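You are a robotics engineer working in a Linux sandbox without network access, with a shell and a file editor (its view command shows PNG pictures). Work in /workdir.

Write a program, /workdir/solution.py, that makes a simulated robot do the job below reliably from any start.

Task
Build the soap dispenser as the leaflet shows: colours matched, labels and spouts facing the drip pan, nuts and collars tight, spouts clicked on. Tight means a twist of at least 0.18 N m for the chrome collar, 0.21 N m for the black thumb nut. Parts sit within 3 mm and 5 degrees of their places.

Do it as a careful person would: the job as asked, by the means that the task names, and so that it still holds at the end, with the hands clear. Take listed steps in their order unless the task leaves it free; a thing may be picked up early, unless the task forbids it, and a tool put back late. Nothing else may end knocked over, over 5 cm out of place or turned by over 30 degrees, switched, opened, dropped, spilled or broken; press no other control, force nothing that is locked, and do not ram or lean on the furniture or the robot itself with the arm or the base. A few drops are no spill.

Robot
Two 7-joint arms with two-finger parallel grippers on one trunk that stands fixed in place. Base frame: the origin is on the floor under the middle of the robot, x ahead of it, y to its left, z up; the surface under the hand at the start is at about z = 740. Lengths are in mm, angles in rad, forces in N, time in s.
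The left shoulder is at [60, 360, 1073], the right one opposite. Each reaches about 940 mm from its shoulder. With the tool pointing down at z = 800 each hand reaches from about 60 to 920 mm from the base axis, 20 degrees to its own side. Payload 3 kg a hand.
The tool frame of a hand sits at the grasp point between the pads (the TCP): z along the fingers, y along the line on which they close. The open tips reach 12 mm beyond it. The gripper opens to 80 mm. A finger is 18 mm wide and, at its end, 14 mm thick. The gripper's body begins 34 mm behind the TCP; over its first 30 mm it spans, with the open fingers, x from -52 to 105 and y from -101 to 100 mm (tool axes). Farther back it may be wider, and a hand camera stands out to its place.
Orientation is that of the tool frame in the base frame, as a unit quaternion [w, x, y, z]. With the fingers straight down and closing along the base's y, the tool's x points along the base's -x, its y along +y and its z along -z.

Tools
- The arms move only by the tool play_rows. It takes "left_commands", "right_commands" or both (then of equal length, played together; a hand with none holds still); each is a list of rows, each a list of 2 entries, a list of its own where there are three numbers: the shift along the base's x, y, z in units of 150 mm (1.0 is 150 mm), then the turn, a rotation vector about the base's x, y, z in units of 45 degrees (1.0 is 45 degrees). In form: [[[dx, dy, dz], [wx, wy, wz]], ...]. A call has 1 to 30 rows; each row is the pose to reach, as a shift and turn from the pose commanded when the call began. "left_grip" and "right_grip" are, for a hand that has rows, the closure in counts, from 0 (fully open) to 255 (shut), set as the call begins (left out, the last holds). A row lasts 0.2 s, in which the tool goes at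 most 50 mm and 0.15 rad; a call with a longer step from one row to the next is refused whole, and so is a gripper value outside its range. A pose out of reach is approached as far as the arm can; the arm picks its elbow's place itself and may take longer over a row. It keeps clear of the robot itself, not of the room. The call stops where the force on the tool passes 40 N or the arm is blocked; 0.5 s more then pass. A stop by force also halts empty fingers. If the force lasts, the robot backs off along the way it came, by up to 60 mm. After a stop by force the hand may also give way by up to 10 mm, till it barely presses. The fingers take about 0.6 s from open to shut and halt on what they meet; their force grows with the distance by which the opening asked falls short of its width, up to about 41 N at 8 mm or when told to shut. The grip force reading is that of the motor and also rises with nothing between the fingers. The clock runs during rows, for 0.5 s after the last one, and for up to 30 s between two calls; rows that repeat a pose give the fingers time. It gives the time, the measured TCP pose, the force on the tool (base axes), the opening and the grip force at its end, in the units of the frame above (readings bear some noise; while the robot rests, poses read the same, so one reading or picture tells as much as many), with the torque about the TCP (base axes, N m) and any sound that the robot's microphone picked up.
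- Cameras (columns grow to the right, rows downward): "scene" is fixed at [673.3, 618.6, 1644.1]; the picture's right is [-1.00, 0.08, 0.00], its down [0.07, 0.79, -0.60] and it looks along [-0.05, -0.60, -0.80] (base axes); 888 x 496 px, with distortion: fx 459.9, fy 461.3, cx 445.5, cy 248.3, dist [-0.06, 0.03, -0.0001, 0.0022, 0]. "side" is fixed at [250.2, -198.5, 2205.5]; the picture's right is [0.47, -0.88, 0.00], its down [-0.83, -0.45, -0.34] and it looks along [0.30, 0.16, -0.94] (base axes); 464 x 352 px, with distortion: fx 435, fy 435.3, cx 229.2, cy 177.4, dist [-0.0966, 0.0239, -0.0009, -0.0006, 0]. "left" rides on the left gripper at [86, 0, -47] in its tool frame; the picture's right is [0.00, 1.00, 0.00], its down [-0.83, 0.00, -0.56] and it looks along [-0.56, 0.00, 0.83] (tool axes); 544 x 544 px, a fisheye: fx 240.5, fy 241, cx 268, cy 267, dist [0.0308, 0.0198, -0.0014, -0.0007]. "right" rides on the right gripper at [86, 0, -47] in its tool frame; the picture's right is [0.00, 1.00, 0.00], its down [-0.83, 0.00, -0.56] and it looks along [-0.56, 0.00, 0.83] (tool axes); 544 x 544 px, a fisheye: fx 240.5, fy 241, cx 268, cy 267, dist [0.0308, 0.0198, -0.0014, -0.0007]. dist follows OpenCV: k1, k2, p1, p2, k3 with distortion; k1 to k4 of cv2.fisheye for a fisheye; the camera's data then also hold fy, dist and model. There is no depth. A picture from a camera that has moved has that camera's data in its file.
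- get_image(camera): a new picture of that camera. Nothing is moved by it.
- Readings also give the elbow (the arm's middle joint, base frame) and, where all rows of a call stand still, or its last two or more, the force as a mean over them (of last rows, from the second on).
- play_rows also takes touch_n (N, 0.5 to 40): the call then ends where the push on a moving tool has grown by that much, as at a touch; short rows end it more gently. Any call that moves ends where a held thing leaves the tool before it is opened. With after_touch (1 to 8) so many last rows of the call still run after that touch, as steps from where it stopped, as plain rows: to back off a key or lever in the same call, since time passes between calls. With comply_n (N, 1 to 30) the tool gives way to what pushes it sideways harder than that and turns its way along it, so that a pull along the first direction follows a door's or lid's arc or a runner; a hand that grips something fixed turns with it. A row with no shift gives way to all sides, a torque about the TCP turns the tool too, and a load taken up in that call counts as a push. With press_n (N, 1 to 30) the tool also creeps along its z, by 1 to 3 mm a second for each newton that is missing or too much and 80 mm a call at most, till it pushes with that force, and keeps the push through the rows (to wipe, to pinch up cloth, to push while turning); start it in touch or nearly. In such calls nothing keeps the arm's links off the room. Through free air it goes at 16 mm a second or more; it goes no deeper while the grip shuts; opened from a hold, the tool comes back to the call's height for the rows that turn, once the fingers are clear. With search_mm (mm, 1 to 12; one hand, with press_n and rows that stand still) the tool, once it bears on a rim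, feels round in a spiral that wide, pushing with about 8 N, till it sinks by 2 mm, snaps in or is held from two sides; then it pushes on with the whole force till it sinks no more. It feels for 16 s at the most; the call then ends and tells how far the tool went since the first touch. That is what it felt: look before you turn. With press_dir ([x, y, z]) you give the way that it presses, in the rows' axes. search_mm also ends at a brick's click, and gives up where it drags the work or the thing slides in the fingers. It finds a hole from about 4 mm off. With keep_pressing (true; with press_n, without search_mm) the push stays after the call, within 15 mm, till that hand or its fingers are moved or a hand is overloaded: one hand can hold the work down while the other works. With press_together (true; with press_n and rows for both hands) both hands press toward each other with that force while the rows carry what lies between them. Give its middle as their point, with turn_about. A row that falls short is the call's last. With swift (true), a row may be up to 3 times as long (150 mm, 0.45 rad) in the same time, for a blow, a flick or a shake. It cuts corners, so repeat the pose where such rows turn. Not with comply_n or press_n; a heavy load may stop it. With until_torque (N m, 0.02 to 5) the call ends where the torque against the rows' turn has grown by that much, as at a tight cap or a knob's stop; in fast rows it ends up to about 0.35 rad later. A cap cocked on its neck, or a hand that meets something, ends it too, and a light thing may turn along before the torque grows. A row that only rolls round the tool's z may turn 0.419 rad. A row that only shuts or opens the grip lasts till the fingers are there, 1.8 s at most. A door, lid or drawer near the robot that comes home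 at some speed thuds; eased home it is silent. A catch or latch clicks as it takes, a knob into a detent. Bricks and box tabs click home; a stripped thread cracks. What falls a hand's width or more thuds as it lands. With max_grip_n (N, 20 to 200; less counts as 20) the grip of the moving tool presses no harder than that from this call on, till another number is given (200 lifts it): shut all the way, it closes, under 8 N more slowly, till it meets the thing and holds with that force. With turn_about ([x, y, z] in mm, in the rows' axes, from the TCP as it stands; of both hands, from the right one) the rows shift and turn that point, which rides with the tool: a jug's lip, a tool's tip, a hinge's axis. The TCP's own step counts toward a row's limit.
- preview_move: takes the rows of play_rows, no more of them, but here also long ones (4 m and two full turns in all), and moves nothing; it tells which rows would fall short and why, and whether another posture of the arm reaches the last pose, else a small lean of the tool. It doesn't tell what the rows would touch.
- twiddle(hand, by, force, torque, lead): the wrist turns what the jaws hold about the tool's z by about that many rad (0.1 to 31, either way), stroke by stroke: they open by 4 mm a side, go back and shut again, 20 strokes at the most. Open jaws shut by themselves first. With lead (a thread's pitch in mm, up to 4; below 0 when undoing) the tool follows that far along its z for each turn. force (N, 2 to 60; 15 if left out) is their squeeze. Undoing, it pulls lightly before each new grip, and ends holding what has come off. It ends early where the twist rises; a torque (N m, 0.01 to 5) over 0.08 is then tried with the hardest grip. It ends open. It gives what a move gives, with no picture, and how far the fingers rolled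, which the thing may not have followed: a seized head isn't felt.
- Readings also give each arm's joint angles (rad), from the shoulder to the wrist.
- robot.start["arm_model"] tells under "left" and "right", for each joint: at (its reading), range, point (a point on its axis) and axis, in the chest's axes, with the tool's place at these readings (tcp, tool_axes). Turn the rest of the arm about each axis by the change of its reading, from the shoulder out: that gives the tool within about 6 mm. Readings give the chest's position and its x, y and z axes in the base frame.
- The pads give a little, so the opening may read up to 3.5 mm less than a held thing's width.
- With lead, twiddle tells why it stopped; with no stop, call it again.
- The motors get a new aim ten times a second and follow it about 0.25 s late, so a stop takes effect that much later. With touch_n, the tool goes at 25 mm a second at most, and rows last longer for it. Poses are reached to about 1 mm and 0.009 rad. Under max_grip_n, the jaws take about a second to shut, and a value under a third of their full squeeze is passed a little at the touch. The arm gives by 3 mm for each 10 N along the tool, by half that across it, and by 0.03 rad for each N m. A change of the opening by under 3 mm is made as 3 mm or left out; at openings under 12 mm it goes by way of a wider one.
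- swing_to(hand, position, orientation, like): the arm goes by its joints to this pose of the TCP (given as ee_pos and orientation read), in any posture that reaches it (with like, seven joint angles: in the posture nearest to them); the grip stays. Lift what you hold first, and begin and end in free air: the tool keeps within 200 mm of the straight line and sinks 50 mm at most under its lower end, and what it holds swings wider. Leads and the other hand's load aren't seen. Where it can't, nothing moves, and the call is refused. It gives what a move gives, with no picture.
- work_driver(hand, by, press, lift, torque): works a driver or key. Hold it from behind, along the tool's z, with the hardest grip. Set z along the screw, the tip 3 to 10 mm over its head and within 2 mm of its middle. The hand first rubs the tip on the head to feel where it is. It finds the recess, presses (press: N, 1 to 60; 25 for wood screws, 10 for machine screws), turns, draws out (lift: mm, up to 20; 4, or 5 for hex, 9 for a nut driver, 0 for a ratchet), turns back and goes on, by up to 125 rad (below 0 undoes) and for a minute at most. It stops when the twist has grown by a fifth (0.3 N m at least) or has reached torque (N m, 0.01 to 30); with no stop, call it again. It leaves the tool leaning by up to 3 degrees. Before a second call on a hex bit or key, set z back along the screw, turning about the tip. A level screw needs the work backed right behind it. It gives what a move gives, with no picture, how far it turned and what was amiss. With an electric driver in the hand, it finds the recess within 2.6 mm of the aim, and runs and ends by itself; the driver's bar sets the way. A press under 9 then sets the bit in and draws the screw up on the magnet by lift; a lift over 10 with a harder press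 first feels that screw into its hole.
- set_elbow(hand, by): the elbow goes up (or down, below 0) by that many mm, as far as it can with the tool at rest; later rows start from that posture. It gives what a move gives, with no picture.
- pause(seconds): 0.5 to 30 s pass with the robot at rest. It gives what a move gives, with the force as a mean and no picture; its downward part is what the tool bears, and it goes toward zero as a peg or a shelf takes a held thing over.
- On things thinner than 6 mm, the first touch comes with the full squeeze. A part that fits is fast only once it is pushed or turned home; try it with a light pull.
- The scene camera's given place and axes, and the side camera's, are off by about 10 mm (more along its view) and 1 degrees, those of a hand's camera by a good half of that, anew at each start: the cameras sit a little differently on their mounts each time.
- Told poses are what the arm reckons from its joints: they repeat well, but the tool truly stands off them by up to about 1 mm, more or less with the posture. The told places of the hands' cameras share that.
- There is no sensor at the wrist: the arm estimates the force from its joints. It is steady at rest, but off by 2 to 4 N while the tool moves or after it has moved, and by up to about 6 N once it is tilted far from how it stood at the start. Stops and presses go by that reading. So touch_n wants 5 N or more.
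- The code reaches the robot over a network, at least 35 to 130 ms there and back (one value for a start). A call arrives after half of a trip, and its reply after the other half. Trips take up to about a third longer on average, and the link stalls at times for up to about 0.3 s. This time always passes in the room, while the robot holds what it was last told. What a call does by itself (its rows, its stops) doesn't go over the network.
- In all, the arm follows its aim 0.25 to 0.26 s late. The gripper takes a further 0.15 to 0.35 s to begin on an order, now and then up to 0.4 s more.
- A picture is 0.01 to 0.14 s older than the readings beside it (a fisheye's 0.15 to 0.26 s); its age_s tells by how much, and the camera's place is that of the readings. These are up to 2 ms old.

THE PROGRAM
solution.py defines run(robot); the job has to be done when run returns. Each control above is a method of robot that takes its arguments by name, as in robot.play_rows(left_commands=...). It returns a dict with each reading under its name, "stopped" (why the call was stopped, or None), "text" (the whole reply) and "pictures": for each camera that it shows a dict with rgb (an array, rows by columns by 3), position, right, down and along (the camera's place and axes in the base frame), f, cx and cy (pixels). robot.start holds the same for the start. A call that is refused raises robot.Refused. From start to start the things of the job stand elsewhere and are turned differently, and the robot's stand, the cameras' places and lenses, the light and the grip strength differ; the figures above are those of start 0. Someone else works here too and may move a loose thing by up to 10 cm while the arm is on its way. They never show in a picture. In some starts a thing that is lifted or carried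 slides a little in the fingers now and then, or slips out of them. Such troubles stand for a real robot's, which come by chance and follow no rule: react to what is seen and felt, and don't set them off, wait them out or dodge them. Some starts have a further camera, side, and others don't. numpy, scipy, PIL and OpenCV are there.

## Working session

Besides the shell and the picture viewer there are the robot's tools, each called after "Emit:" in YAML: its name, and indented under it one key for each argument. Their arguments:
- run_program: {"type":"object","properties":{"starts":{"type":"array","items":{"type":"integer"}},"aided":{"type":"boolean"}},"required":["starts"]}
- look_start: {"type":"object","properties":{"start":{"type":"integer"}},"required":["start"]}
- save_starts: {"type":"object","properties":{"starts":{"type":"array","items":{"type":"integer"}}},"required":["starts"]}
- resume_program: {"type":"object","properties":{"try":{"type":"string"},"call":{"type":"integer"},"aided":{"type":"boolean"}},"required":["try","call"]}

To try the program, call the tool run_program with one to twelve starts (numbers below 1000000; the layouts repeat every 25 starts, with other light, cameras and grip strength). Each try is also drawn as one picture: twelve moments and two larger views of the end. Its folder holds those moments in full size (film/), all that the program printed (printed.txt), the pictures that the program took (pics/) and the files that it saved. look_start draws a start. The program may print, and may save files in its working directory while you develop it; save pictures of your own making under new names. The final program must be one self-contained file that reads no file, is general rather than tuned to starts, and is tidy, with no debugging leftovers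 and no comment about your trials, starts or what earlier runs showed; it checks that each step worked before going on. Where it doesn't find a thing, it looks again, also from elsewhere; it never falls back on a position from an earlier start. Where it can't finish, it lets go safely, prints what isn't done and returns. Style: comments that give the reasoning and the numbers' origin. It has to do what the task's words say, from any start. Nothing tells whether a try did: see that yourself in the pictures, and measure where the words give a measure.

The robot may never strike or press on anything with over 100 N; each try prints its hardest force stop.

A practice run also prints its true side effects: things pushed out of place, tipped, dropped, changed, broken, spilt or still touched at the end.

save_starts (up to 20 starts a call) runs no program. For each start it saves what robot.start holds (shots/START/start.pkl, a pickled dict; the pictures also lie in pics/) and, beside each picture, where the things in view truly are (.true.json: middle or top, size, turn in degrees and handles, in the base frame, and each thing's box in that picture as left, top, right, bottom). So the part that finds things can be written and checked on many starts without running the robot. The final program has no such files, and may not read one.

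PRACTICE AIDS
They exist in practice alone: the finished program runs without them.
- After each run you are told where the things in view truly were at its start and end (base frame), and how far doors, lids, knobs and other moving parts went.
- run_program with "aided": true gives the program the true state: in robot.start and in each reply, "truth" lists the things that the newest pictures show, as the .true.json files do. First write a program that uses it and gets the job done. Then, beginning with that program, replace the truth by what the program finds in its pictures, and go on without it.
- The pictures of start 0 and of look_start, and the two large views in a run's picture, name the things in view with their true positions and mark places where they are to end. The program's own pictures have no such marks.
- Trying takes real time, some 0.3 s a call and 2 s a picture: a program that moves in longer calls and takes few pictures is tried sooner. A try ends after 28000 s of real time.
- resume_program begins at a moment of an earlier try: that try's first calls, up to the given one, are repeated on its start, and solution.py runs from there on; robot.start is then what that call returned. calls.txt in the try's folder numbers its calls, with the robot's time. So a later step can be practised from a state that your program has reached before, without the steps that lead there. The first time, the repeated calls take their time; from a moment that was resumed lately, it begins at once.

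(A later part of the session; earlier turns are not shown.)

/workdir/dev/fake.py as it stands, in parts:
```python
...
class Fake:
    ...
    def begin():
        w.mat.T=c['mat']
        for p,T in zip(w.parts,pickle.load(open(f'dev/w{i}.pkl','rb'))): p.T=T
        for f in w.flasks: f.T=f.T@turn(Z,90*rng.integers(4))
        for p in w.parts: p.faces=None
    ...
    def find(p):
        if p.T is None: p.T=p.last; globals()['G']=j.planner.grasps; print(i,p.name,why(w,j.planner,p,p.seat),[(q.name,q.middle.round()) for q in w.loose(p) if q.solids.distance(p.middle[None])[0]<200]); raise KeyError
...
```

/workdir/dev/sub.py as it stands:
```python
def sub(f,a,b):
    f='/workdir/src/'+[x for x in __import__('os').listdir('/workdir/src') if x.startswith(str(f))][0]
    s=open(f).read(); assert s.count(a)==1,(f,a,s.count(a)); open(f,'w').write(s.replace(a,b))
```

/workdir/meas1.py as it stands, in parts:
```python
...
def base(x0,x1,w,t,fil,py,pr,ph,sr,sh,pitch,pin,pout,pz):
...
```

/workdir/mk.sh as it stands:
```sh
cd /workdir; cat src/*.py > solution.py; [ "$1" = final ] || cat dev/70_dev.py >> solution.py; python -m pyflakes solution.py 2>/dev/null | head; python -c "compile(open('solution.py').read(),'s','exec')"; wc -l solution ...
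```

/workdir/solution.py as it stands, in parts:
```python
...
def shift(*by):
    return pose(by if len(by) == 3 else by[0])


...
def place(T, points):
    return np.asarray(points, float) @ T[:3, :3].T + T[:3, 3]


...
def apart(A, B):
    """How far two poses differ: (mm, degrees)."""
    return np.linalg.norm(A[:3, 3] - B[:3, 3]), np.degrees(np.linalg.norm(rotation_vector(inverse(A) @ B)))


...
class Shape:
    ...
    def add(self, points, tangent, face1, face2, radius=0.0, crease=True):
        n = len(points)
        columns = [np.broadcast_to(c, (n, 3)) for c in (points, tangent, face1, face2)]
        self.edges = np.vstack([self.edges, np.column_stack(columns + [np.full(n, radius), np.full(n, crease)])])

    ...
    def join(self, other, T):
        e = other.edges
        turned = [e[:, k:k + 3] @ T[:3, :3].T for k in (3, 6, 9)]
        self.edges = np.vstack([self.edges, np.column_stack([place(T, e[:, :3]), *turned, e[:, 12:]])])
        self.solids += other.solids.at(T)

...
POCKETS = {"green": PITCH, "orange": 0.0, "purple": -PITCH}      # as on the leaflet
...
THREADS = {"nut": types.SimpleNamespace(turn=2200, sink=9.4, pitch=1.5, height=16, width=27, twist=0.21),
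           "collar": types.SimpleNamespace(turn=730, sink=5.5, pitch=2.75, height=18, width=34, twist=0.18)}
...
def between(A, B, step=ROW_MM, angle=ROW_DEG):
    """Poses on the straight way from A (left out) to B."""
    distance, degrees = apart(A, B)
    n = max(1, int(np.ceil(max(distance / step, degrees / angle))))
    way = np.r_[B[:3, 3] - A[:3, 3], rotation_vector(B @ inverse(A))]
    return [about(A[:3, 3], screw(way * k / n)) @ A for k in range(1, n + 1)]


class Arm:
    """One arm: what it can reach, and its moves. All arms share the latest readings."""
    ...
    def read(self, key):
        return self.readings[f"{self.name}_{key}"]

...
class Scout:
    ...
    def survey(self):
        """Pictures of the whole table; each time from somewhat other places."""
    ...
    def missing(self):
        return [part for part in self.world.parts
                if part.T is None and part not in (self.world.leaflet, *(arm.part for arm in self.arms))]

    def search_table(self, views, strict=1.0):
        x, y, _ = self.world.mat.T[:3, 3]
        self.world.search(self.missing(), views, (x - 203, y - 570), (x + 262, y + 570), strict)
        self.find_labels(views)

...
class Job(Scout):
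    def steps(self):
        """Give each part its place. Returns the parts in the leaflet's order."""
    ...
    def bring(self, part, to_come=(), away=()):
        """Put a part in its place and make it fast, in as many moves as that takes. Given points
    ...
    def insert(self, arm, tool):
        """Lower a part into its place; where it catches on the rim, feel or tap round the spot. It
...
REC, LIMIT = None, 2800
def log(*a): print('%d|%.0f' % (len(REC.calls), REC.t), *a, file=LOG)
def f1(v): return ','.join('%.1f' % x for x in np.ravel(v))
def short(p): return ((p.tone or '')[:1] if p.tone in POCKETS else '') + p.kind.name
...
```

```bash
cd /workdir && cat > dev/77_drop.py <<'EOF'

# ---- drop test: the gripper is opened on the way, to practise what follows a slip
LIMIT = 3600
RNG = np.random.default_rng(int(time.time() * 1000) % 100000)
DROP = dict(due=None, had=set(), open=[])
def tr(p):
    t = [t for t in REC.truth if p.kind.name in t['name'] and (p.tone not in POCKETS or p.tone in t['name'])]
    t.sort(key=lambda t: np.linalg.norm(t['centre'] - place(p.T if p.T is not None else p.last, p.kind.middle)))
    return 'truth ' + ' / '.join(f1(t['centre']) + ' t%s' % t.get('tilt') for t in t[:3])
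_pick, _play = Job.pick, Arm.play
def pick(j, part, move):
    _pick(j, part, move)
    if part not in DROP['had'] and RNG.random() < 0.45: DROP['due'] = part
def play(arm, poses, gap=None, **k):
    if arm.part is not None and DROP['due'] is arm.part and len(poses) > 2:
        DROP['due'] = None; DROP['had'].add(arm.part); n = min(RNG.integers(0, 10), len(poses) - 2)
        if n: _play(arm, poses[:n])
        rest = poses[n:n + 3]
        if apart(arm.pose, rest[0])[0] > 48 or apart(arm.pose, rest[0])[1] > 8.3: rest = between(arm.pose, rest[0]) + rest[1:]
        log('EXP DROP', short(arm.part), 'from', f1(arm.origin[:3, 3]), 'at', f1(place(arm.pose @ arm.hold, arm.part.kind.middle)), 'row', n, 'of', len(poses))
        return _play(arm, rest, min(arm.width + 8, 80))
    return _play(arm, poses, gap, **k)
Job.pick, Arm.play = pick, play
def tighten(j, part): part.tight = True; part.thread = 0.0; part.on_host = part.on_host @ shift(0, 0, THREADS[part.kind.name].sink)
Job.tighten = tighten
def build(j):
    w = j.world; j.begin()
    if j.missing(): j.search_table(j.survey())
    j.find(w.base); w.base.placed = True; order = j.steps(); skipped = set()
    for _ in range(len(order) + 8):
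        to_come = [p for p in order if not p.done and p not in skipped and p.host not in skipped]
        if not to_come: break
        p, t0 = to_come[0], REC.t
        try:
            j.bring(p, to_come)
            if p in DROP['had']: log('EXP RESULT', short(p), 'ok' if p.done else 'later', '%.0f s' % (REC.t - t0))
        except Trouble as t:
            skipped.add(p); log('EXP RESULT', short(p), 'FAIL', t, p in DROP['had'], tr(p) if p.last is not None else '')
Job.build = build
EOF
bash mk.sh && cat dev/77_drop.py >> solution.py && cat dev/fake.py | head -40
```

```text
2566 solution.py
# kinematic stand-in: checks row limits, code paths and clearances; no vision
import sys,os; os.chdir('/workdir')
exec(open('/workdir/dev/env.py').read().replace('[1-5]*','[1-6]*'))
class Fake:
    class Refused(Exception): pass
    def __init__(s,i):
        s.start=pickle.load(open(f'shots/{i}/start.pkl','rb')); s.rd={k:v for k,v in s.start.items() if k.startswith(('left','right'))}; s.t=0; s.n=0; s.worst=(1e3,); s.turned=0; s.rng=np.random.default_rng(i)
    def play_rows(s,**k):
        h='left' if 'left_commands' in k else 'right'; arm=s.job.arms[h=='right']; A=arm.told; prev=A; rows=k[h+'_commands']; assert len(rows)<=30; s.n+=1; s.t+=.6+.2*len(rows); stopped=None; heard=''
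        fr=sys._getframe(2); names=[]
        frames=[]
        while fr: names.append(fr.f_code.co_name); frames.append(fr); fr=fr.f_back
        gap=s.rd[h+'_finger_gap']
        if h+'_grip' in k: gap=80*(1-k[h+'_grip']/255); gap=arm.width-.5 if gap<1 else gap; s.t+=.5*(len(rows)==1)
        w=s.job.world; sol=w.solids() if w.mat.T is not None and 'travel' in names else None
        for d,r in rows:
            T=pose(A[:3,3]+150*np.array(d),screw(np.r_[0,0,0,np.array(r)*np.pi/4])[:3,:3]@A[:3,:3]); mm,dg=apart(prev,T)
            if mm>50 or dg>(24 if 'tighten' in names and 'travel' not in names else 8.59): print('STEP',mm,dg,names[:4])
            l,g,_=arm.posture(T)
            if (l<1 or g<10) and w.mat.T is not None: print('REACH %.1f %.1f'%(l,g),T[:3,3].round(),names[:4]); break
            if sol is not None:
                P=place(T,hand_solids(gap).skin(12))
                if arm.part: P=np.r_[P,place(T@arm.hold,arm.part.kind.skin[::7])]
                s.worst=min(s.worst,(float(round(sol.distance(P).min(),1)),s.n,names[2:4]))
            prev=T
        if 'touch_n' in k and 'lower' in names and ('set_down' in names or 'insert' in names) and fr_enough(sys._getframe(2))>5: T=raised(T,7); stopped='touch'
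        if 'snap' in names: heard='snap'
        if names[1]=='rake' and 'touch_n' in k:
            p=[f.f_locals['part'] for f in frames if f.f_code.co_name=='rake'][0]; a,b=(place(S@arm.hold,(0,0,-90))[:2] for S in (A,T)); c=p.T[:2,3]+s.rng.normal(0,1.5,2)
            for u in np.linspace(0,1,80):
                q=a+(b-a)*u; d=c-q
                if np.linalg.norm(d)<14.25: c=q+unit(.6*unit(d)+.4*unit(d+.0*(b-a)))*14.25
            p.T=about(np.r_[c,0],turn(Z,s.rng.normal(0,15)))@shift(*(c-p.T[:2,3]),0)@p.T; s.ev.append('rake*(%.0f,%.0f)'%(c[0],c[1]-w.base.T[1,3]))
        j=list(s.rd[h+'_joint angles']); 
        if 'until_torque' in k:
            p=[f.f_locals['part'] for f in frames if f.f_code.co_name=='tighten'][0]; th=THREADS[p.kind.name]
            if p.turned>th.turn: stopped='torque'; T=A
        q=Rotation.from_matrix(T[:3,:3]).as_quat(); s.rd.update({h+'_ee_pos':list(T[:3,3]),h+'_orientation':[q[3],*q[:3]],h+'_finger_gap':gap,h+'_joint angles':j,h+'_finger_force':20 if gap<79 else 0})
        return dict(s.rd,stopped=stopped,heard=heard)
    def set_elbow(s,**k): return {}
```

```bash
cd /workdir && (python dev/fake.py 3 & python dev/fake.py 8; wait) 2>&1 | tail -8 | cut -c1-400; python -c "import ast;ast.parse(open('solution.py').read())"
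```

```text
STOP the green spout could not be put in its place
3 t 1311 calls 700 cpu 63 (9.2, 30, ['fit_in', 'advance']) spoR* barR* flaL* nutL*
STOP the green spout could not be put in its place
8 t 1351 calls 710 cpu 64 (7.8, 286, ['advance', 'bring']) barR* flaL* flaL* rake*(804,-223) rake*(789,-241) colL* spoR*
```

```bash
cd /workdir && sed -n 40,80p dev/fake.py | cut -c1-330; grep -n "def fit_in" -A22 src/60_job.py
```

```text
    def set_elbow(s,**k): return {}
def fr_enough(f): return f.f_locals.get('enough',0)
src=open('dev/p1.py').read(); exec(src[src.index('def desc'):src.index('def sim')])
def go(i):
    r=Fake(i); j=Job(r); r.job=j; w=j.world; c=pickle.load(open('dev/cal.pkl','rb'))[i]; rng=np.random.default_rng(i); t0=time.time(); ev=r.ev=[]
    def begin():
        w.mat.T=c['mat']
        for p,T in zip(w.parts,pickle.load(open(f'dev/w{i}.pkl','rb'))): p.T=T
        for f in w.flasks: f.T=f.T@turn(Z,90*rng.integers(4))
        for p in w.parts: p.faces=None
    def look(arm,T=None,gap=None):
        if T is not None: j.park(j.arms[arm is j.arms[0]]); j.travel(arm,T,gap,rest=2)
        r.t+=.3
    globals()['log']=lambda *a:None; j.look_round=lambda *a,**k:[]; j.begin=begin; j.look=look; w.refine=lambda p,T,*a:(1,T); w.evidence=lambda *a:1; j.inspect=lambda p,v=None:setattr(p,'inspected',True); w.refine_base=lambda v:(1,w.base.T); w.label_shares=lambda *a:np.array([[0,1.]]*4); j.confirm=j.review=lambda *a:None
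    w.refine_perched=lambda *a:None; w.refine_swivelled=lambda p,T,*a,**k:(1,T@turn(Z,4*(p in w.spouts and sys._getframe(2).f_code.co_name=='fit_in' and sys._getframe(1).f_code.co_name=='verify')))
    pk=j.pick
    def pick(p,m): ev.append(p.kind.name[:3]+m.arm.name[0].upper()*1+'' +('' if m.final else '*')); pk(p,m)
    j.pick=pick
    def find(p):
        if p.T is None: p.T=p.last; globals()['G']=j.planner.grasps; print(i,p.name,why(w,j.planner,p,p.seat),[(q.name,q.middle.round()) for q in w.loose(p) if q.solids.distance(p.middle[None])[0]<200]); raise KeyError
    j.find=find
    if os.environ.get('V'):
        pl=j.planner.plan
        def plan(p,goal,aside=False,away=()):
            m=pl(p,goal,aside,away); print('plan',p.name,p.middle.round(),aside,m and (m.arm.name,desc(m.start@m.grasp),desc(m.to@m.grasp),m.final,m.to[:3,3].round(),round(m.cost,1))); return m
        j.planner.plan=plan
    try: j.build()
    except KeyError: pass
    except Trouble as e: print('STOP',e)
    print(i,'t %.0f calls %d cpu %.0f'%(r.t,r.n,time.time()-t0),r.worst,' '.join(e for e in ev if '*' in e),flush=True)
if __name__=='__main__':
    for a in sys.argv[1:]: go(int(a))
307:    def fit_in(self, part, move):
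308-        arm, spin = move.arm, inverse(part.seat) @ move.to
309-        rise = self.planner.rise(part, part.seat, self.world.relief()) + 18
310-        view = self.look(arm, raised(part.seat @ spin @ inverse(arm.hold), rise))
311-        self.check_hold(arm, view)
312-        with self.world.supposing({part: arm.pose @ arm.hold}):                  # it hides what is behind it
313-            as_known = self.check_host(part, view)
314-        if as_known or part.retried:
315-            tool = part.seat @ spin @ inverse(arm.hold)
316-            arm.line(raised(tool, rise - 4))
317-            if self.snap(arm, tool) if part in self.world.spouts else self.insert(arm, tool):
318-                self.release(arm)
319-                part.fitted, part.tight = True, part in self.world.spouts and arm.clicked
320-                return self.verify(part, [self.look(arm)])
321-            arm.line(raised(tool, rise), DESCENT)
322-        self.let_go()
323-        self.measure_hosts(part)
324-        part.retried = True
325-        raise Trouble("it does not go in" if as_known else "its place is not as it was seen before")
326-
327-    def verify(self, part, views):
328-        """See that a part sits in its place: from over it and, where that leaves a doubt, from all round."""
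329-        world, part.T = self.world, part.seat
```

```bash
cd /workdir && cat > /tmp/e4.py <<'EOF'
import sys; sys.path.insert(0,'dev')
from sub import sub
sub(34,'''        self.retried = False ''','''        self.leeway = 3.0                  # of the 5 degrees that the task allows; the rest is for the eye's error
        self.retried = False ''')
sub(34,'''        """A spout is left with 3 of the 5 degrees that the task allows; the rest is for the eye's error."""
        return self.placed and (self.tight and abs(self.yaw) < 3 if''','''        return self.placed and (self.tight and abs(self.yaw) < self.leeway if''')
sub(60,'''            part.placed = part.fitted = False
''','''            part.placed, part.fitted, part.leeway = False, False, min(part.leeway + 0.5, 4.5)
''')
EOF
python /tmp/e4.py && sed -i "s/T@turn(Z,4\*(p in w.spouts/T@turn(Z,4*(rng.random()<.5 and p in w.spouts/" dev/fake.py && (python dev/fake.py 3 & python dev/fake.py 8; wait) 2>&1 | tail -8 | cut -c1-400; bash mk.sh && cat dev/77_drop.py >> solution.py
```

```text
3 t 1051 calls 518 cpu 57 (5.7, 473, ['approach', 'advance']) spoR* barR* flaL* nutL*
8 t 1133 calls 550 cpu 59 (7.8, 286, ['advance', 'bring']) barR* flaL* flaL* rake*(804,-223) rake*(789,-241) colL* spoR* spoR*
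2566 solution.py
```

Emit:
run_program:
  starts: [101,102,103,105,106,108,111,114,116,117,120,124]
  aided: true

```text
start 101: the program ran to its end; ended at 3603 s after 1493 calls; force stops 0; side effects: sd pump2 is still touched; picture: runs/024_start101/film.png
truly, at the start (base frame, mm): white drip pan middle [623.0, -60.0, 755.0], turned -90.0 degrees; steel grid middle [611.0, -406.0, 758.0], turned 62.0 degrees; green flask middle [853.0, 220.0, 803.0], turned -90.0 degrees; green name tile middle [628.0, 285.0, 762.0], turned -90.0 degrees; white pump middle [858.0, -290.0, 812.0], turned -90.0 degrees; orange flask middle [718.0, 363.0, 795.0], turned -176.0 degrees; orange name tile middle [628.0, 145.0, 762.0], turned -90.0 degrees; white pump middle [858.0, -345.0, 812.0], turned -90.0 degrees; purple flask middle [794.0, 146.0, 803.0], turned -68.0 degrees; purple name tile middle [628.0, 215.0, 762.0], turned -90.0 degrees; white pump middle [858.0, -400.0, 812.0], turned -90.0 degrees; steel locking bar middle [871.0, -60.0, 762.0], turned -90.0 degrees; chrome collar middle [780.0, 347.0, 749.0], turned -42.0 degrees; green spout middle [755.0, -390.0, 759.0], turned -7.0 degrees; chrome collar middle [849.0, 309.0, 757.0], turned -115.0 degrees; orange spout middle [723.0, -260.0, 759.0], turned -87.0 degrees
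truly, at the end (base frame, mm): white drip pan middle [714.0, -60.0, 767.0], turned -90.0 degrees; steel grid middle [715.0, -60.0, 774.0], turned 90.0 degrees; green flask middle [784.0, 12.0, 815.0], turned -90.0 degrees; green name tile middle [748.0, 12.0, 774.0], turned -90.0 degrees; white pump middle [906.0, -130.0, 757.0], turned 110.0 degrees; orange flask middle [783.0, -60.0, 815.0], turned -89.0 degrees; orange name tile middle [640.0, 128.0, 762.0], turned -89.0 degrees; white pump middle [782.0, -60.0, 841.0], turned -81.0 degrees; purple flask middle [783.0, -132.0, 815.0], turned -89.0 degrees; purple name tile middle [749.0, -132.0, 774.0], turned -90.0 degrees; white pump middle [783.0, -132.0, 870.0], turned -67.0 degrees; steel locking bar middle [784.0, -60.0, 853.0], turned 90.0 degrees; chrome collar middle [780.0, 347.0, 749.0], turned -42.0 degrees; green spout middle [755.0, -390.0, 759.0], turned -7.0 degrees; chrome collar middle [849.0, 309.0, 757.0], turned -115.0 degrees; orange spout middle [722.0, -261.0, 759.0], turned -89.0 degrees
52|113 pan: it slipped out of the fingers
168|340 orange tile: it slipped out of the fingers
282|572 orange tile: it is not where it was
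369|748 orange tile: it is nowhere to be seen
466|1004 orange tile: it is not where it was
560|1252 orange tile: it is not where it was
642|1487 orange tile: it is nowhere to be seen
651|1516 purple tile: it slipped out of the fingers
730|1730 green flask: it slipped out of the fingers
801|1957 green flask: it slipped out of the fingers
886|2169 purple flask: it slipped out of the fingers
980|2425 bar: it slipped out of the fingers
1094|2696 pump: it slipped out of the fingers
1184|2903 pump: it is not where it was
1262|3069 pump: it is nowhere to be seen
1355|3290 pump: it is not where it was
1449|3482 pump: it is nowhere to be seen
1458|3515 pump: it slipped out of the fingers
insert
    over, allowed = self.lower(arm, raised(aim, -7), 9, 3) - 7, {"pan": 1.5, "grid": 3}.get(kind.name, min(kind.entry / 2, 5))
                    ~~~~~~~~~~^^^^^^^^^^^^^^^^^^^^^^^^^^^^
  File "solution.py", line 2232, in lower
    stopped = arm.line(T, step, touch_n=TOUCH)
  File "solution.py", line 1438, in line
    return self.play(between(self.pose, T, step) + [T] * rest, **options)
           ~~~~~~~~~^^^^^^^^^^^^^^^^^^^^^^^^^^^^^^^^^^^^^^^^^^^^^^^^^^^^^
  File "solution.py", line 2588, in play
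    return _play(arm, poses, gap, **k)
  File "solution.py", line 2520, in g
    r = f(*a, **k)
  File "solution.py", line 1429, in play
    reply = self.robot.play_rows(**{self.name + "_commands": rows}, **options)
  File "solution.py", line 2500, in call
    if s.t > LIMIT: raise RuntimeError('time limit')
                    ^^^^^^^^^^^^^^^^^^^^^^^^^^^^^^^^
RuntimeError: time limit

t 3603 calls 1493 pics 492 wall 6710 cpu 611

start 102: the program ran to its end; ended at 1835 s after 799 calls; force stops 0; side effects: none; picture: runs/024_start102/film.png
truly, at the start (base frame, mm): white drip pan middle [600.0, -23.0, 755.0], turned -101.0 degrees; steel grid middle [665.0, -323.0, 758.0], turned 82.0 degrees; green flask middle [855.0, 186.0, 803.0], turned 128.0 degrees; green name tile middle [628.0, 285.0, 762.0], turned -90.0 degrees; white pump middle [858.0, -290.0, 812.0], turned -90.0 degrees; orange flask middle [800.0, 312.0, 803.0], turned 163.0 degrees; orange name tile middle [628.0, 145.0, 762.0], turned -90.0 degrees; white pump middle [858.0, -345.0, 812.0], turned -90.0 degrees; purple flask middle [958.0, 297.0, 795.0], turned -84.0 degrees; purple name tile middle [628.0, 215.0, 762.0], turned -90.0 degrees; white pump middle [858.0, -400.0, 812.0], turned -90.0 degrees; steel locking bar middle [871.0, -60.0, 762.0], turned -90.0 degrees; chrome collar middle [773.0, 150.0, 757.0], turned -90.0 degrees; green spout middle [771.0, -359.0, 759.0], turned 38.0 degrees; chrome collar middle [692.0, 169.0, 757.0], turned -31.0 degrees; orange spout middle [750.0, -275.0, 759.0], turned -90.0 degrees
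truly, at the end (base frame, mm): white drip pan middle [715.0, -59.0, 767.0], turned -90.0 degrees; steel grid middle [714.0, -59.0, 774.0], turned 90.0 degrees; green flask middle [783.0, 12.0, 815.0], turned -90.0 degrees; green name tile middle [748.0, 12.0, 774.0], turned -90.0 degrees; white pump middle [784.0, 12.0, 841.0], turned -67.0 degrees; orange flask middle [783.0, -60.0, 815.0], turned -90.0 degrees; orange name tile middle [749.0, -60.0, 774.0], turned -90.0 degrees; white pump middle [783.0, -61.0, 841.0], turned -81.0 degrees; purple flask middle [783.0, -132.0, 815.0], turned -90.0 degrees; purple name tile middle [749.0, -132.0, 774.0], turned -90.0 degrees; white pump middle [783.0, -132.0, 841.0], turned -78.0 degrees; steel locking bar middle [784.0, -60.0, 853.0], turned 90.0 degrees; chrome collar middle [783.0, -132.0, 874.0], turned -97.0 degrees; green spout middle [760.0, 13.0, 903.0], turned -92.0 degrees; chrome collar middle [783.0, -60.0, 874.0], turned -46.0 degrees; orange spout middle [760.0, -61.0, 903.0], turned -90.0 degrees
84|180 grid: it slipped out of the fingers
152|294 grid: it is caught on the rim
201|394 orange tile: it slipped out of the fingers
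452|905 pump: it slipped out of the fingers
508|1046 collar: it slipped out of the fingers
601|1331 green spout: it slipped out of the fingers
652|1443 orange spout: it slipped out of the fingers
764|1752 purple spout: it slipped out of the fingers
799|1835 The dispenser is built.
t 1835 calls 799 pics 178 wall 4283 cpu 270

start 103: the simulator could not run this start; take another

start 105: the program ran to its end; ended at 2860 s after 1055 calls; force stops 0; side effects: none; picture: runs/024_start105/film.png
truly, at the start (base frame, mm): white drip pan middle [610.0, -79.0, 755.0], turned 105.0 degrees; steel grid middle [628.0, -320.0, 758.0], turned -90.0 degrees; green flask middle [894.0, 246.0, 803.0], turned -135.0 degrees; green name tile middle [628.0, 285.0, 762.0], turned -90.0 degrees; white pump middle [858.0, -290.0, 812.0], turned -90.0 degrees; orange flask middle [684.0, 167.0, 803.0], turned -48.0 degrees; orange name tile middle [628.0, 145.0, 762.0], turned -90.0 degrees; white pump middle [858.0, -345.0, 812.0], turned -90.0 degrees; purple flask middle [853.0, 145.0, 803.0], turned -90.0 degrees; purple name tile middle [628.0, 215.0, 762.0], turned -90.0 degrees; white pump middle [858.0, -400.0, 812.0], turned -90.0 degrees; steel locking bar middle [871.0, -60.0, 762.0], turned -90.0 degrees; chrome collar middle [773.0, 150.0, 757.0], turned -90.0 degrees; green spout middle [756.0, -493.0, 751.0], turned -123.0 degrees; chrome collar middle [589.0, 208.0, 757.0], turned 172.0 degrees; orange spout middle [702.0, -278.0, 759.0], turned -88.0 degrees
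truly, at the end (base frame, mm): white drip pan middle [713.0, -60.0, 767.0], turned 90.0 degrees; steel grid middle [713.0, -60.0, 774.0], turned -90.0 degrees; green flask middle [782.0, 12.0, 815.0], turned -90.0 degrees; green name tile middle [748.0, 12.0, 774.0], turned -90.0 degrees; white pump middle [782.0, 12.0, 841.0], turned -60.0 degrees; orange flask middle [783.0, -60.0, 815.0], turned -89.0 degrees; orange name tile middle [748.0, -60.0, 774.0], turned -90.0 degrees; white pump middle [783.0, -60.0, 841.0], turned -60.0 degrees; purple flask middle [938.0, -176.0, 764.0], turned 176.0 degrees; purple name tile middle [748.0, -132.0, 774.0], turned -90.0 degrees; white pump middle [858.0, -400.0, 812.0], turned -90.0 degrees; steel locking bar middle [859.0, -60.0, 770.0], turned -131.0 degrees; chrome collar middle [773.0, 150.0, 757.0], turned -90.0 degrees; green spout middle [759.0, 12.0, 903.0], turned -90.0 degrees; chrome collar middle [783.0, -60.0, 874.0], turned 150.0 degrees; orange spout middle [760.0, -60.0, 903.0], turned -90.0 degrees
51|110 pan: it slipped out of the fingers
163|340 orange tile: it slipped out of the fingers
222|450 bar: it slipped out of the fingers
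302|610 bar: it is nowhere to be seen
388|828 bar: it is not where it was
406|904 bar: no hand can get at it
422|990 bar: no hand can get at it
437|1055 bar: no hand can get at it
452|1112 bar: no hand can get at it
467|1189 bar: no hand can get at it
467|1189 green flask: the bar could not be put in its place
516|1391 purple flask: it slipped out of the fingers
536|1450 purple flask: no hand can get at it
556|1520 purple flask: no hand can get at it
572|1583 purple flask: no hand can get at it
588|1639 purple flask: no hand can get at it
604|1698 purple flask: no hand can get at it
620|1758 purple flask: no hand can get at it
636|1817 purple flask: no hand can get at it
651|1872 bar: it slipped out of the fingers
677|1969 bar: the jaws shut to 0.0 mm, not 32.07238326065033
759|2170 bar: it is nowhere to be seen
811|2326 bar: it is not where it was
900|2526 bar: it is nowhere to be seen
910|2556 nut: it slipped out of the fingers
1055|2860 Not done: bar, pump, purple flask, purple spout, collar.
t 2860 calls 1055 pics 365 wall 5630 cpu 633

start 106: the program ran to its end; ended at 3398 s after 1414 calls; force stops 0; side effects: none; picture: runs/024_start106/film.png
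truly, at the start (base frame, mm): white drip pan middle [642.0, -59.0, 755.0], turned -91.0 degrees; steel grid middle [628.0, -320.0, 758.0], turned -90.0 degrees; green flask middle [659.0, 356.0, 795.0], turned -177.0 degrees; green name tile middle [628.0, 285.0, 762.0], turned -90.0 degrees; white pump middle [858.0, -290.0, 812.0], turned -90.0 degrees; orange flask middle [892.0, 297.0, 803.0], turned -176.0 degrees; orange name tile middle [628.0, 145.0, 762.0], turned -90.0 degrees; white pump middle [858.0, -345.0, 812.0], turned -90.0 degrees; purple flask middle [818.0, 144.0, 803.0], turned 140.0 degrees; purple name tile middle [628.0, 215.0, 762.0], turned -90.0 degrees; white pump middle [858.0, -400.0, 812.0], turned -90.0 degrees; steel locking bar middle [871.0, -60.0, 762.0], turned -90.0 degrees; chrome collar middle [822.0, 265.0, 757.0], turned 12.0 degrees; green spout middle [779.0, -429.0, 759.0], turned -106.0 degrees; chrome collar middle [705.0, 297.0, 757.0], turned 176.0 degrees; orange spout middle [749.0, -278.0, 759.0], turned 13.0 degrees
truly, at the end (base frame, mm): white drip pan middle [714.0, -61.0, 767.0], turned -90.0 degrees; steel grid middle [714.0, -60.0, 774.0], turned -90.0 degrees; green flask middle [783.0, 12.0, 815.0], turned -90.0 degrees; green name tile middle [685.0, 152.0, 762.0], turned -89.0 degrees; white pump middle [783.0, 12.0, 841.0], turned -72.0 degrees; orange flask middle [782.0, -60.0, 815.0], turned -90.0 degrees; orange name tile middle [748.0, -60.0, 774.0], turned -90.0 degrees; white pump middle [782.0, -60.0, 841.0], turned -60.0 degrees; purple flask middle [783.0, -132.0, 815.0], turned -90.0 degrees; purple name tile middle [748.0, -132.0, 774.0], turned -90.0 degrees; white pump middle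 [783.0, -132.0, 841.0], turned -85.0 degrees; steel locking bar middle [783.0, -60.0, 853.0], turned -90.0 degrees; chrome collar middle [782.0, -60.0, 874.0], turned -45.0 degrees; green spout middle [760.0, 12.0, 903.0], turned -90.0 degrees; chrome collar middle [783.0, 12.0, 874.0], turned 129.0 degrees; orange spout middle [759.0, -60.0, 903.0], turned -90.0 degrees
51|108 pan: it slipped out of the fingers
131|278 green tile: the jaws shut to 0.0 mm, not 44
166|358 green tile: it slipped out of the fingers
261|548 green tile: it is not where it was
354|755 green tile: it is not where it was
448|960 green tile: it is not where it was
467|1043 green tile: it is not where it was
551|1233 green tile: it is nowhere to be seen
644|1508 green tile: it is not where it was
687|1609 bar: it slipped out of the fingers
776|1815 bar: it is nowhere to be seen
816|1960 green flask: it slipped out of the fingers
897|2147 green flask: it is nowhere to be seen
1020|2471 purple flask: it slipped out of the fingers
1193|2880 pump: it slipped out of the fingers
1326|3167 purple spout: it slipped out of the fingers
1384|3332 purple spout: it slipped out of the fingers
1414|3398 Not done: green tile.
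t 3398 calls 1414 pics 466 wall 6391 cpu 594

start 108: the program ran to its end; ended at 3565 s after 1352 calls; force stops 0; side effects: none; picture: runs/024_start108/film.png
truly, at the start (base frame, mm): white drip pan middle [610.0, -3.0, 755.0], turned 99.0 degrees; steel grid middle [640.0, -410.0, 758.0], turned -66.0 degrees; green flask middle [853.0, 220.0, 803.0], turned -90.0 degrees; green name tile middle [628.0, 285.0, 762.0], turned -90.0 degrees; white pump middle [858.0, -290.0, 812.0], turned -90.0 degrees; orange flask middle [853.0, 295.0, 803.0], turned -90.0 degrees; orange name tile middle [628.0, 145.0, 762.0], turned -90.0 degrees; white pump middle [858.0, -345.0, 812.0], turned -90.0 degrees; purple flask middle [853.0, 145.0, 803.0], turned -90.0 degrees; purple name tile middle [628.0, 215.0, 762.0], turned -90.0 degrees; white pump middle [858.0, -400.0, 812.0], turned -90.0 degrees; steel locking bar middle [871.0, -60.0, 762.0], turned -90.0 degrees; chrome collar middle [710.0, 288.0, 757.0], turned -147.0 degrees; green spout middle [882.0, -523.0, 751.0], turned 8.0 degrees; chrome collar middle [591.0, 155.0, 757.0], turned -22.0 degrees; orange spout middle [822.0, -271.0, 759.0], turned -180.0 degrees
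truly, at the end (base frame, mm): white drip pan middle [714.0, -61.0, 767.0], turned 90.0 degrees; steel grid middle [713.0, -60.0, 774.0], turned 90.0 degrees; green flask middle [783.0, 11.0, 815.0], turned -90.0 degrees; green name tile middle [749.0, 12.0, 774.0], turned -90.0 degrees; white pump middle [879.0, -311.0, 755.0], turned -96.0 degrees; orange flask middle [783.0, -60.0, 815.0], turned -90.0 degrees; orange name tile middle [749.0, -60.0, 774.0], turned -90.0 degrees; white pump middle [782.0, -60.0, 841.0], turned -59.0 degrees; purple flask middle [897.0, -60.0, 772.0], turned -82.0 degrees; purple name tile middle [748.0, -133.0, 774.0], turned -90.0 degrees; white pump middle [858.0, -400.0, 812.0], turned -90.0 degrees; steel locking bar middle [783.0, -59.0, 853.0], turned 90.0 degrees; chrome collar middle [783.0, -60.0, 874.0], turned 170.0 degrees; green spout middle [760.0, 11.0, 903.0], turned -90.0 degrees; chrome collar middle [591.0, 155.0, 757.0], turned -22.0 degrees; orange spout middle [760.0, -60.0, 903.0], turned -90.0 degrees
77|159 grid: it slipped out of the fingers
95|193 grid: it slipped out of the fingers
271|538 orange flask: it slipped out of the fingers
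361|794 purple flask: it slipped out of the fingers
388|866 purple flask: no hand can get at it
405|952 purple flask: no hand can get at it
424|1037 purple flask: no hand can get at it
442|1107 purple flask: no hand can get at it
462|1203 purple flask: no hand can get at it
482|1340 purple flask: no hand can get at it
499|1404 purple flask: no hand can get at it
507|1431 bar: it slipped out of the fingers
607|1658 pump: it slipped out of the fingers
693|1874 pump: it is not where it was
751|2023 pump: it is not where it was
840|2241 pump: it is not where it was
926|2432 pump: it is nowhere to be seen
946|2522 pump: no hand can get at it
961|2571 pump: no hand can get at it
979|2634 pump: no hand can get at it
1051|2802 collar: it slipped out of the fingers
1084|2879 collar: it slipped out of the fingers
1180|3123 green spout: it slipped out of the fingers
1293|3404 orange spout: it slipped out of the fingers
1352|3565 Not done: pump, pump, purple flask, purple spout, collar.
t 3565 calls 1352 pics 410 wall 6672 cpu 670

start 111: the simulator could not run this start; take another

start 114: the simulator could not run this start; take another

start 116: the simulator could not run this start; take another

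start 117: the simulator could not run this start; take another

start 120: the program ran to its end; ended at 2555 s after 1085 calls; force stops 0; side effects: none; picture: runs/024_start120/film.png
truly, at the start (base frame, mm): white drip pan middle [623.0, 40.0, 755.0], turned -90.0 degrees; steel grid middle [628.0, -220.0, 758.0], turned -90.0 degrees; green flask middle [853.0, 320.0, 803.0], turned -90.0 degrees; green name tile middle [628.0, 385.0, 762.0], turned -90.0 degrees; white pump middle [858.0, -190.0, 812.0], turned -90.0 degrees; orange flask middle [880.0, 387.0, 803.0], turned 110.0 degrees; orange name tile middle [628.0, 245.0, 762.0], turned -90.0 degrees; white pump middle [858.0, -245.0, 812.0], turned -90.0 degrees; purple flask middle [853.0, 245.0, 803.0], turned -90.0 degrees; purple name tile middle [628.0, 315.0, 762.0], turned -90.0 degrees; white pump middle [858.0, -300.0, 812.0], turned -90.0 degrees; steel locking bar middle [871.0, 40.0, 762.0], turned -90.0 degrees; chrome collar middle [778.0, 302.0, 757.0], turned -16.0 degrees; green spout middle [676.0, -371.0, 751.0], turned 168.0 degrees; chrome collar middle [708.0, 406.0, 757.0], turned -30.0 degrees; orange spout middle [752.0, -169.0, 759.0], turned 70.0 degrees
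truly, at the end (base frame, mm): white drip pan middle [714.0, 41.0, 767.0], turned -90.0 degrees; steel grid middle [714.0, 41.0, 774.0], turned -90.0 degrees; green flask middle [783.0, 113.0, 815.0], turned -90.0 degrees; green name tile middle [749.0, 112.0, 774.0], turned -89.0 degrees; white pump middle [783.0, 113.0, 841.0], turned -77.0 degrees; orange flask middle [783.0, 40.0, 815.0], turned -90.0 degrees; orange name tile middle [750.0, 41.0, 774.0], turned -90.0 degrees; white pump middle [784.0, 41.0, 841.0], turned -70.0 degrees; purple flask middle [783.0, -32.0, 815.0], turned -90.0 degrees; purple name tile middle [748.0, -31.0, 774.0], turned -90.0 degrees; white pump middle [783.0, -32.0, 841.0], turned -73.0 degrees; steel locking bar middle [783.0, 40.0, 853.0], turned -90.0 degrees; chrome collar middle [783.0, 40.0, 874.0], turned -44.0 degrees; green spout middle [760.0, 113.0, 903.0], turned -90.0 degrees; chrome collar middle [783.0, 113.0, 874.0], turned -144.0 degrees; orange spout middle [760.0, 40.0, 903.0], turned -89.0 degrees
50|105 pan: it slipped out of the fingers
89|184 grid: it slipped out of the fingers
108|221 grid: the jaws shut to 0.0 mm, not 4
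137|295 grid: it slipped out of the fingers
224|442 grid: it does not go in
296|613 orange tile: it slipped out of the fingers
375|837 purple tile: it slipped out of the fingers
465|1084 orange flask: it slipped out of the fingers
542|1293 nut: it slipped out of the fingers
592|1403 nut: it slipped out of the fingers
673|1576 nut: it is nowhere to be seen
695|1645 nut: it is not where it was
777|1819 nut: it is nowhere to be seen
828|1949 collar: it slipped out of the fingers
997|2349 orange spout: it slipped out of the fingers
1052|2478 purple spout: it slipped out of the fingers
1085|2555 Not done: nut.
t 2555 calls 1085 pics 298 wall 5314 cpu 367

start 124: the simulator could not run this start; take another
```

```bash
cd /workdir; ls runs | grep 024; for d in runs/024_*; do echo == $d $(ls $d | tr '\n' ' ' | cut -c1-80); grep -h 'EXP ' $d/log.txt 2>/dev/null | cut -c1-190; done; df -h /workdir /tmp | cat; free -g
```

```text
024_start101
024_start102
024_start103
024_start105
024_start106
024_start108
024_start111
024_start114
024_start116
024_start117
024_start120
024_start124
== runs/024_start101 calls.txt film film.png log.txt pics printed.txt rec.pkl solution.py
51|111 EXP DROP pan from 622.9,-62.6,747.9 at 622.3,-61.9,786.9 row 1 of 8
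90|190 EXP RESULT pan ok 129 s
167|339 EXP DROP otile from 628.0,144.6,748.0 at 627.6,143.9,785.8 row 2 of 12
642|1487 EXP RESULT otile FAIL the orange tile could not be put in its place True truth 640.0,128.0,762.0 t0
650|1515 EXP DROP ptile from 627.4,215.6,748.0 at 627.9,215.0,816.4 row 1 of 20
695|1633 EXP RESULT ptile ok 146 s
800|1955 EXP DROP gflask from 635.3,-30.6,748.0 at 635.4,-30.9,925.9 row 4 of 15
859|2110 EXP RESULT gflask ok 477 s
885|2166 EXP DROP pflask from 794.2,145.6,748.3 at 792.7,101.9,941.8 row 5 of 18
972|2408 EXP RESULT pflask ok 257 s
979|2423 EXP DROP bar from 634.6,-222.3,748.1 at 700.4,-151.4,887.6 row 6 of 11
1027|2544 EXP RESULT bar ok 136 s
1093|2694 EXP DROP pump from 858.2,-289.7,842.1 at 826.1,-160.2,930.1 row 5 of 11
1449|3482 EXP RESULT pump FAIL the pump could not be put in its place True truth 906.0,-130.0,757.0 t101 / 858.0,-345.0,812.0 t0 / 858.0,-400.0,812.0 t0
1457|3514 EXP DROP pump from 858.4,-344.6,842.1 at 783.6,-60.4,950.3 row 9 of 11
1483|3580 EXP RESULT pump ok 98 s
== runs/024_start102 calls.txt film film.png log.txt pics printed.txt rec.pkl solution.py
83|179 EXP DROP grid from 665.0,-322.7,747.9 at 664.8,-322.6,785.2 row 2 of 11
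172|334 EXP RESULT grid ok 207 s
200|392 EXP DROP otile from 626.7,145.7,748.0 at 665.1,80.2,803.1 row 4 of 12
263|521 EXP RESULT otile ok 158 s
451|900 EXP DROP pump from 858.4,-399.6,842.0 at 858.0,-399.7,911.8 row 0 of 13
480|980 EXP RESULT pump ok 95 s
507|1044 EXP DROP collar from 635.2,-13.3,748.0 at 635.5,-13.4,771.7 row 0 of 9
541|1135 EXP RESULT collar ok 155 s
600|1330 EXP DROP gspout from 625.3,6.0,747.9 at 657.6,-15.7,878.6 row 6 of 20
643|1423 EXP RESULT gspout ok 139 s
651|1442 EXP DROP ospout from 772.3,-274.1,748.3 at 755.0,-152.2,928.2 row 7 of 11
756|1737 EXP RESULT ospout ok 315 s
763|1751 EXP DROP pspout from 705.3,-484.1,739.9 at 702.9,-463.6,774.3 row 3 of 14
797|1828 EXP RESULT pspout ok 91 s
== runs/024_start103 log.txt pics printed.txt solution.py
52|109 EXP DROP pan from 619.2,6.6,747.9 at 620.3,6.2,769.6 row 0 of 9
112|212 EXP RESULT pan ok 145 s
230|461 EXP DROP gflask from 877.1,272.4,748.3 at 865.6,243.9,822.3 row 2 of 26
265|540 EXP RESULT gflask ok 166 s
273|559 EXP DROP oflask from 759.9,365.5,740.5 at 758.8,365.2,836.0 row 1 of 26
304|625 EXP RESULT oflask ok 85 s
311|643 EXP DROP pflask from 950.9,222.0,740.1 at 931.3,181.4,819.7 row 3 of 20
472|977 EXP RESULT pflask FAIL the purple flask could not be put in its place True truth 996.0,99.0,764.0 t90
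479|1016 EXP DROP bar from 636.0,-236.4,748.0 at 783.2,-59.3,892.0 row 9 of 11
507|1087 EXP RESULT bar ok 110 s
531|1138 EXP DROP nut from 588.5,204.0,748.0 at 607.9,164.8,879.0 row 5 of 16
562|1222 EXP RESULT nut ok 105 s
569|1237 EXP DROP pump from 858.3,-289.6,842.1 at 825.0,-157.1,931.6 row 5 of 11
== runs/024_start105 calls.txt film film.png log.txt pics printed.txt rec.pkl solution.py
50|108 EXP DROP pan from 610.3,-82.0,747.9 at 712.6,-60.6,791.0 row 7 of 9
102|201 EXP RESULT pan ok 141 s
162|339 EXP DROP otile from 628.3,144.7,748.0 at 747.6,-58.8,814.4 row 9 of 13
200|409 EXP RESULT otile ok 90 s
221|449 EXP DROP bar from 871.2,-60.8,760.2 at 839.5,-77.3,905.8 row 8 of 30
515|1390 EXP DROP pflask from 853.8,144.4,748.0 at 794.7,-88.2,941.1 row 9 of 17
636|1817 EXP RESULT pflask FAIL the purple flask could not be put in its place True truth 938.0,-176.0,764.0 t90
900|2526 EXP RESULT bar FAIL the bar could not be put in its place True truth 859.0,-60.0,770.0 t14
909|2553 EXP DROP nut from 670.3,348.9,740.0 at 696.9,283.2,878.0 row 6 of 15
940|2624 EXP RESULT nut ok 97 s
== runs/024_start106 calls.txt film film.png log.txt pics printed.txt rec.pkl solution.py
50|107 EXP DROP pan from 641.8,-60.9,748.0 at 713.1,-60.0,791.2 row 6 of 8
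84|170 EXP RESULT pan ok 111 s
165|357 EXP DROP gtile from 627.3,285.4,748.1 at 676.8,175.0,810.1 row 6 of 14
644|1508 EXP RESULT gtile FAIL the green tile could not be put in its place True truth 685.0,152.0,762.0 t0
686|1608 EXP DROP bar from 870.9,-58.7,760.1 at 841.2,-92.7,905.0 row 8 of 34
815|1959 EXP DROP gflask from 658.4,356.9,740.0 at 705.5,226.6,925.3 row 8 of 23
991|2395 EXP RESULT gflask ok 809 s
1019|2470 EXP DROP pflask from 834.3,129.7,773.7 at 852.8,123.1,897.9 row 5 of 16
1090|2660 EXP RESULT pflask ok 235 s
1105|2691 EXP RESULT bar ok 31 s
1192|2878 EXP DROP pump from 858.6,-399.1,842.1 at 858.4,-399.6,930.7 row 1 of 13
1222|2953 EXP RESULT pump ok 89 s
1325|3166 EXP DROP pspout from 668.8,-438.1,748.2 at 690.4,-319.8,882.1 row 7 of 14
1413|3394 EXP RESULT pspout ok 243 s
== runs/024_start108 calls.txt film film.png log.txt pics printed.txt rec.pkl solution.py
76|158 EXP DROP grid from 640.0,-409.6,747.8 at 655.2,-338.3,772.9 row 4 of 23
154|301 EXP RESULT grid ok 164 s
270|537 EXP DROP oflask from 852.5,295.2,748.4 at 846.4,267.3,881.2 row 3 of 19
353|778 EXP RESULT oflask ok 255 s
360|793 EXP DROP pflask from 853.6,144.7,748.2 at 816.3,-1.5,941.7 row 7 of 18
499|1404 EXP RESULT pflask FAIL the purple flask could not be put in its place True truth 897.0,-60.0,772.0 t90
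606|1656 EXP DROP pump from 858.7,-289.8,842.1 at 827.5,-310.2,930.7 row 4 of 9
979|2634 EXP RESULT pump FAIL the pump could not be put in its place True truth 873.0,-307.0,755.0 t82 / 857.0,-344.0,812.0 t0 / 858.0,-400.0,812.0 t0
1050|2801 EXP DROP collar from 636.0,-173.2,748.0 at 636.5,-173.1,807.7 row 1 of 12
1076|2863 EXP RESULT collar ok 130 s
1083|2878 EXP DROP collar from 710.4,288.2,748.0 at 756.7,69.9,906.2 row 9 of 14
1172|3106 EXP RESULT collar ok 243 s
1179|3121 EXP DROP gspout from 878.9,-499.9,739.8 at 834.3,-391.7,900.1 row 8 of 30
1283|3383 EXP RESULT gspout ok 277 s
1292|3402 EXP DROP ospout from 772.7,-246.3,748.1 at 795.4,-251.0,810.9 row 1 of 19
1351|3561 EXP RESULT ospout ok 178 s
== runs/024_start111 log.txt pics printed.txt solution.py
116|246 EXP DROP gtile from 626.9,285.3,748.2 at 627.0,285.2,805.6 row 2 of 13
== runs/024_start114 log.txt pics printed.txt solution.py
291|659 EXP DROP grid from 631.3,-289.6,748.1 at 671.2,-177.9,830.4 row 5 of 10
== runs/024_start116 log.txt pics printed.txt solution.py
53|110 EXP DROP pan from 622.6,-62.7,747.9 at 622.8,-62.6,769.7 row 0 of 8
138|274 EXP RESULT pan ok 211 s
263|544 EXP DROP oflask from 691.8,285.0,748.8 at 716.0,180.0,829.5 row 4 of 21
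295|610 EXP RESULT oflask ok 84 s
385|803 EXP DROP nut from 634.8,-14.4,748.0 at 657.4,-41.8,818.7 row 3 of 10
441|930 EXP RESULT nut ok 169 s
448|944 EXP DROP pump from 857.9,-290.6,842.1 at 846.4,-245.9,917.6 row 3 of 11
== runs/024_start117 log.txt pics printed.txt solution.py
75|157 EXP DROP pan from 713.1,-56.7,762.8 at 713.0,-57.0,795.5 row 1 of 7
121|264 EXP RESULT pan ok 201 s
130|286 EXP DROP grid from 677.1,-445.9,747.7 at 680.6,-410.2,773.8 row 2 of 25
181|398 EXP RESULT grid ok 134 s
206|442 EXP DROP otile from 627.8,144.9,748.1 at 627.8,144.5,781.0 row 0 of 12
242|514 EXP RESULT otile ok 87 s
265|560 EXP DROP bar from 871.2,-59.6,760.1 at 870.9,-59.8,807.9 row 1 of 30
== runs/024_start120 calls.txt film film.png log.txt pics printed.txt rec.pkl solution.py
49|103 EXP DROP pan from 622.8,37.2,747.9 at 713.9,40.2,791.6 row 6 of 8
83|170 EXP RESULT pan ok 109 s
136|293 EXP DROP grid from 679.2,-226.4,748.4 at 714.4,40.2,802.3 row 9 of 11
252|509 EXP RESULT grid ok 338 s
295|612 EXP DROP otile from 627.5,244.6,748.0 at 748.7,40.2,813.4 row 9 of 12
365|814 EXP RESULT otile ok 239 s
374|836 EXP DROP ptile from 627.5,314.7,748.0 at 658.4,226.2,787.2 row 4 of 14
415|950 EXP RESULT ptile ok 136 s
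464|1082 EXP DROP oflask from 635.8,6.8,748.1 at 635.7,6.1,818.8 row 0 of 17
505|1189 EXP RESULT oflask ok 159 s
541|1291 EXP DROP nut from 763.9,425.7,748.0 at 763.6,425.8,770.7 row 0 of 9
583|1380 EXP RESULT nut ok 103 s
591|1401 EXP DROP nut from 592.3,358.8,748.0 at 703.9,99.6,850.7 row 9 of 18
777|1819 EXP RESULT nut FAIL the nut could not be put in its place True truth 
827|1948 EXP DROP collar from 708.0,405.5,748.0 at 761.0,198.1,918.3 row 9 of 13
926|2192 EXP RESULT collar ok 263 s
996|2347 EXP DROP ospout from 730.1,-161.0,748.3 at 751.0,-168.6,857.9 row 2 of 18
1043|2457 EXP RESULT ospout ok 127 s
1051|2476 EXP DROP pspout from 792.4,-409.1,739.7 at 767.4,-365.7,808.2 row 3 of 13
1083|2548 EXP RESULT pspout ok 91 s
== runs/024_start124 log.txt pics printed.txt solution.py
119|206 EXP DROP pan from 591.8,-56.8,748.0 at 628.2,-43.3,786.9 row 1 of 7
201|360 EXP RESULT pan ok 302 s
251|466 EXP DROP otile from 627.9,195.1,748.0 at 627.8,195.2,787.2 row 2 of 12
321|604 EXP RESULT otile ok 167 s
329|621 EXP DROP ptile from 627.6,265.0,748.0 at 642.7,221.1,786.3 row 3 of 14
493|981 EXP RESULT ptile FAIL the purple tile could not be put in its place True truth 659.0,179.0,762.0 t0
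500|1010 EXP DROP bar from 871.5,-10.1,760.1 at 853.3,-23.6,908.3 row 6 of 34
Filesystem      Size  Used Avail Use% Mounted on
/dev/vda        252G   14G   69G  17% /
/dev/vda        252G   14G   69G  17% /
               total        used        free      shared  buff/cache   available
Mem:               3           0           3           0           0           3
Swap:              0           0           0
```

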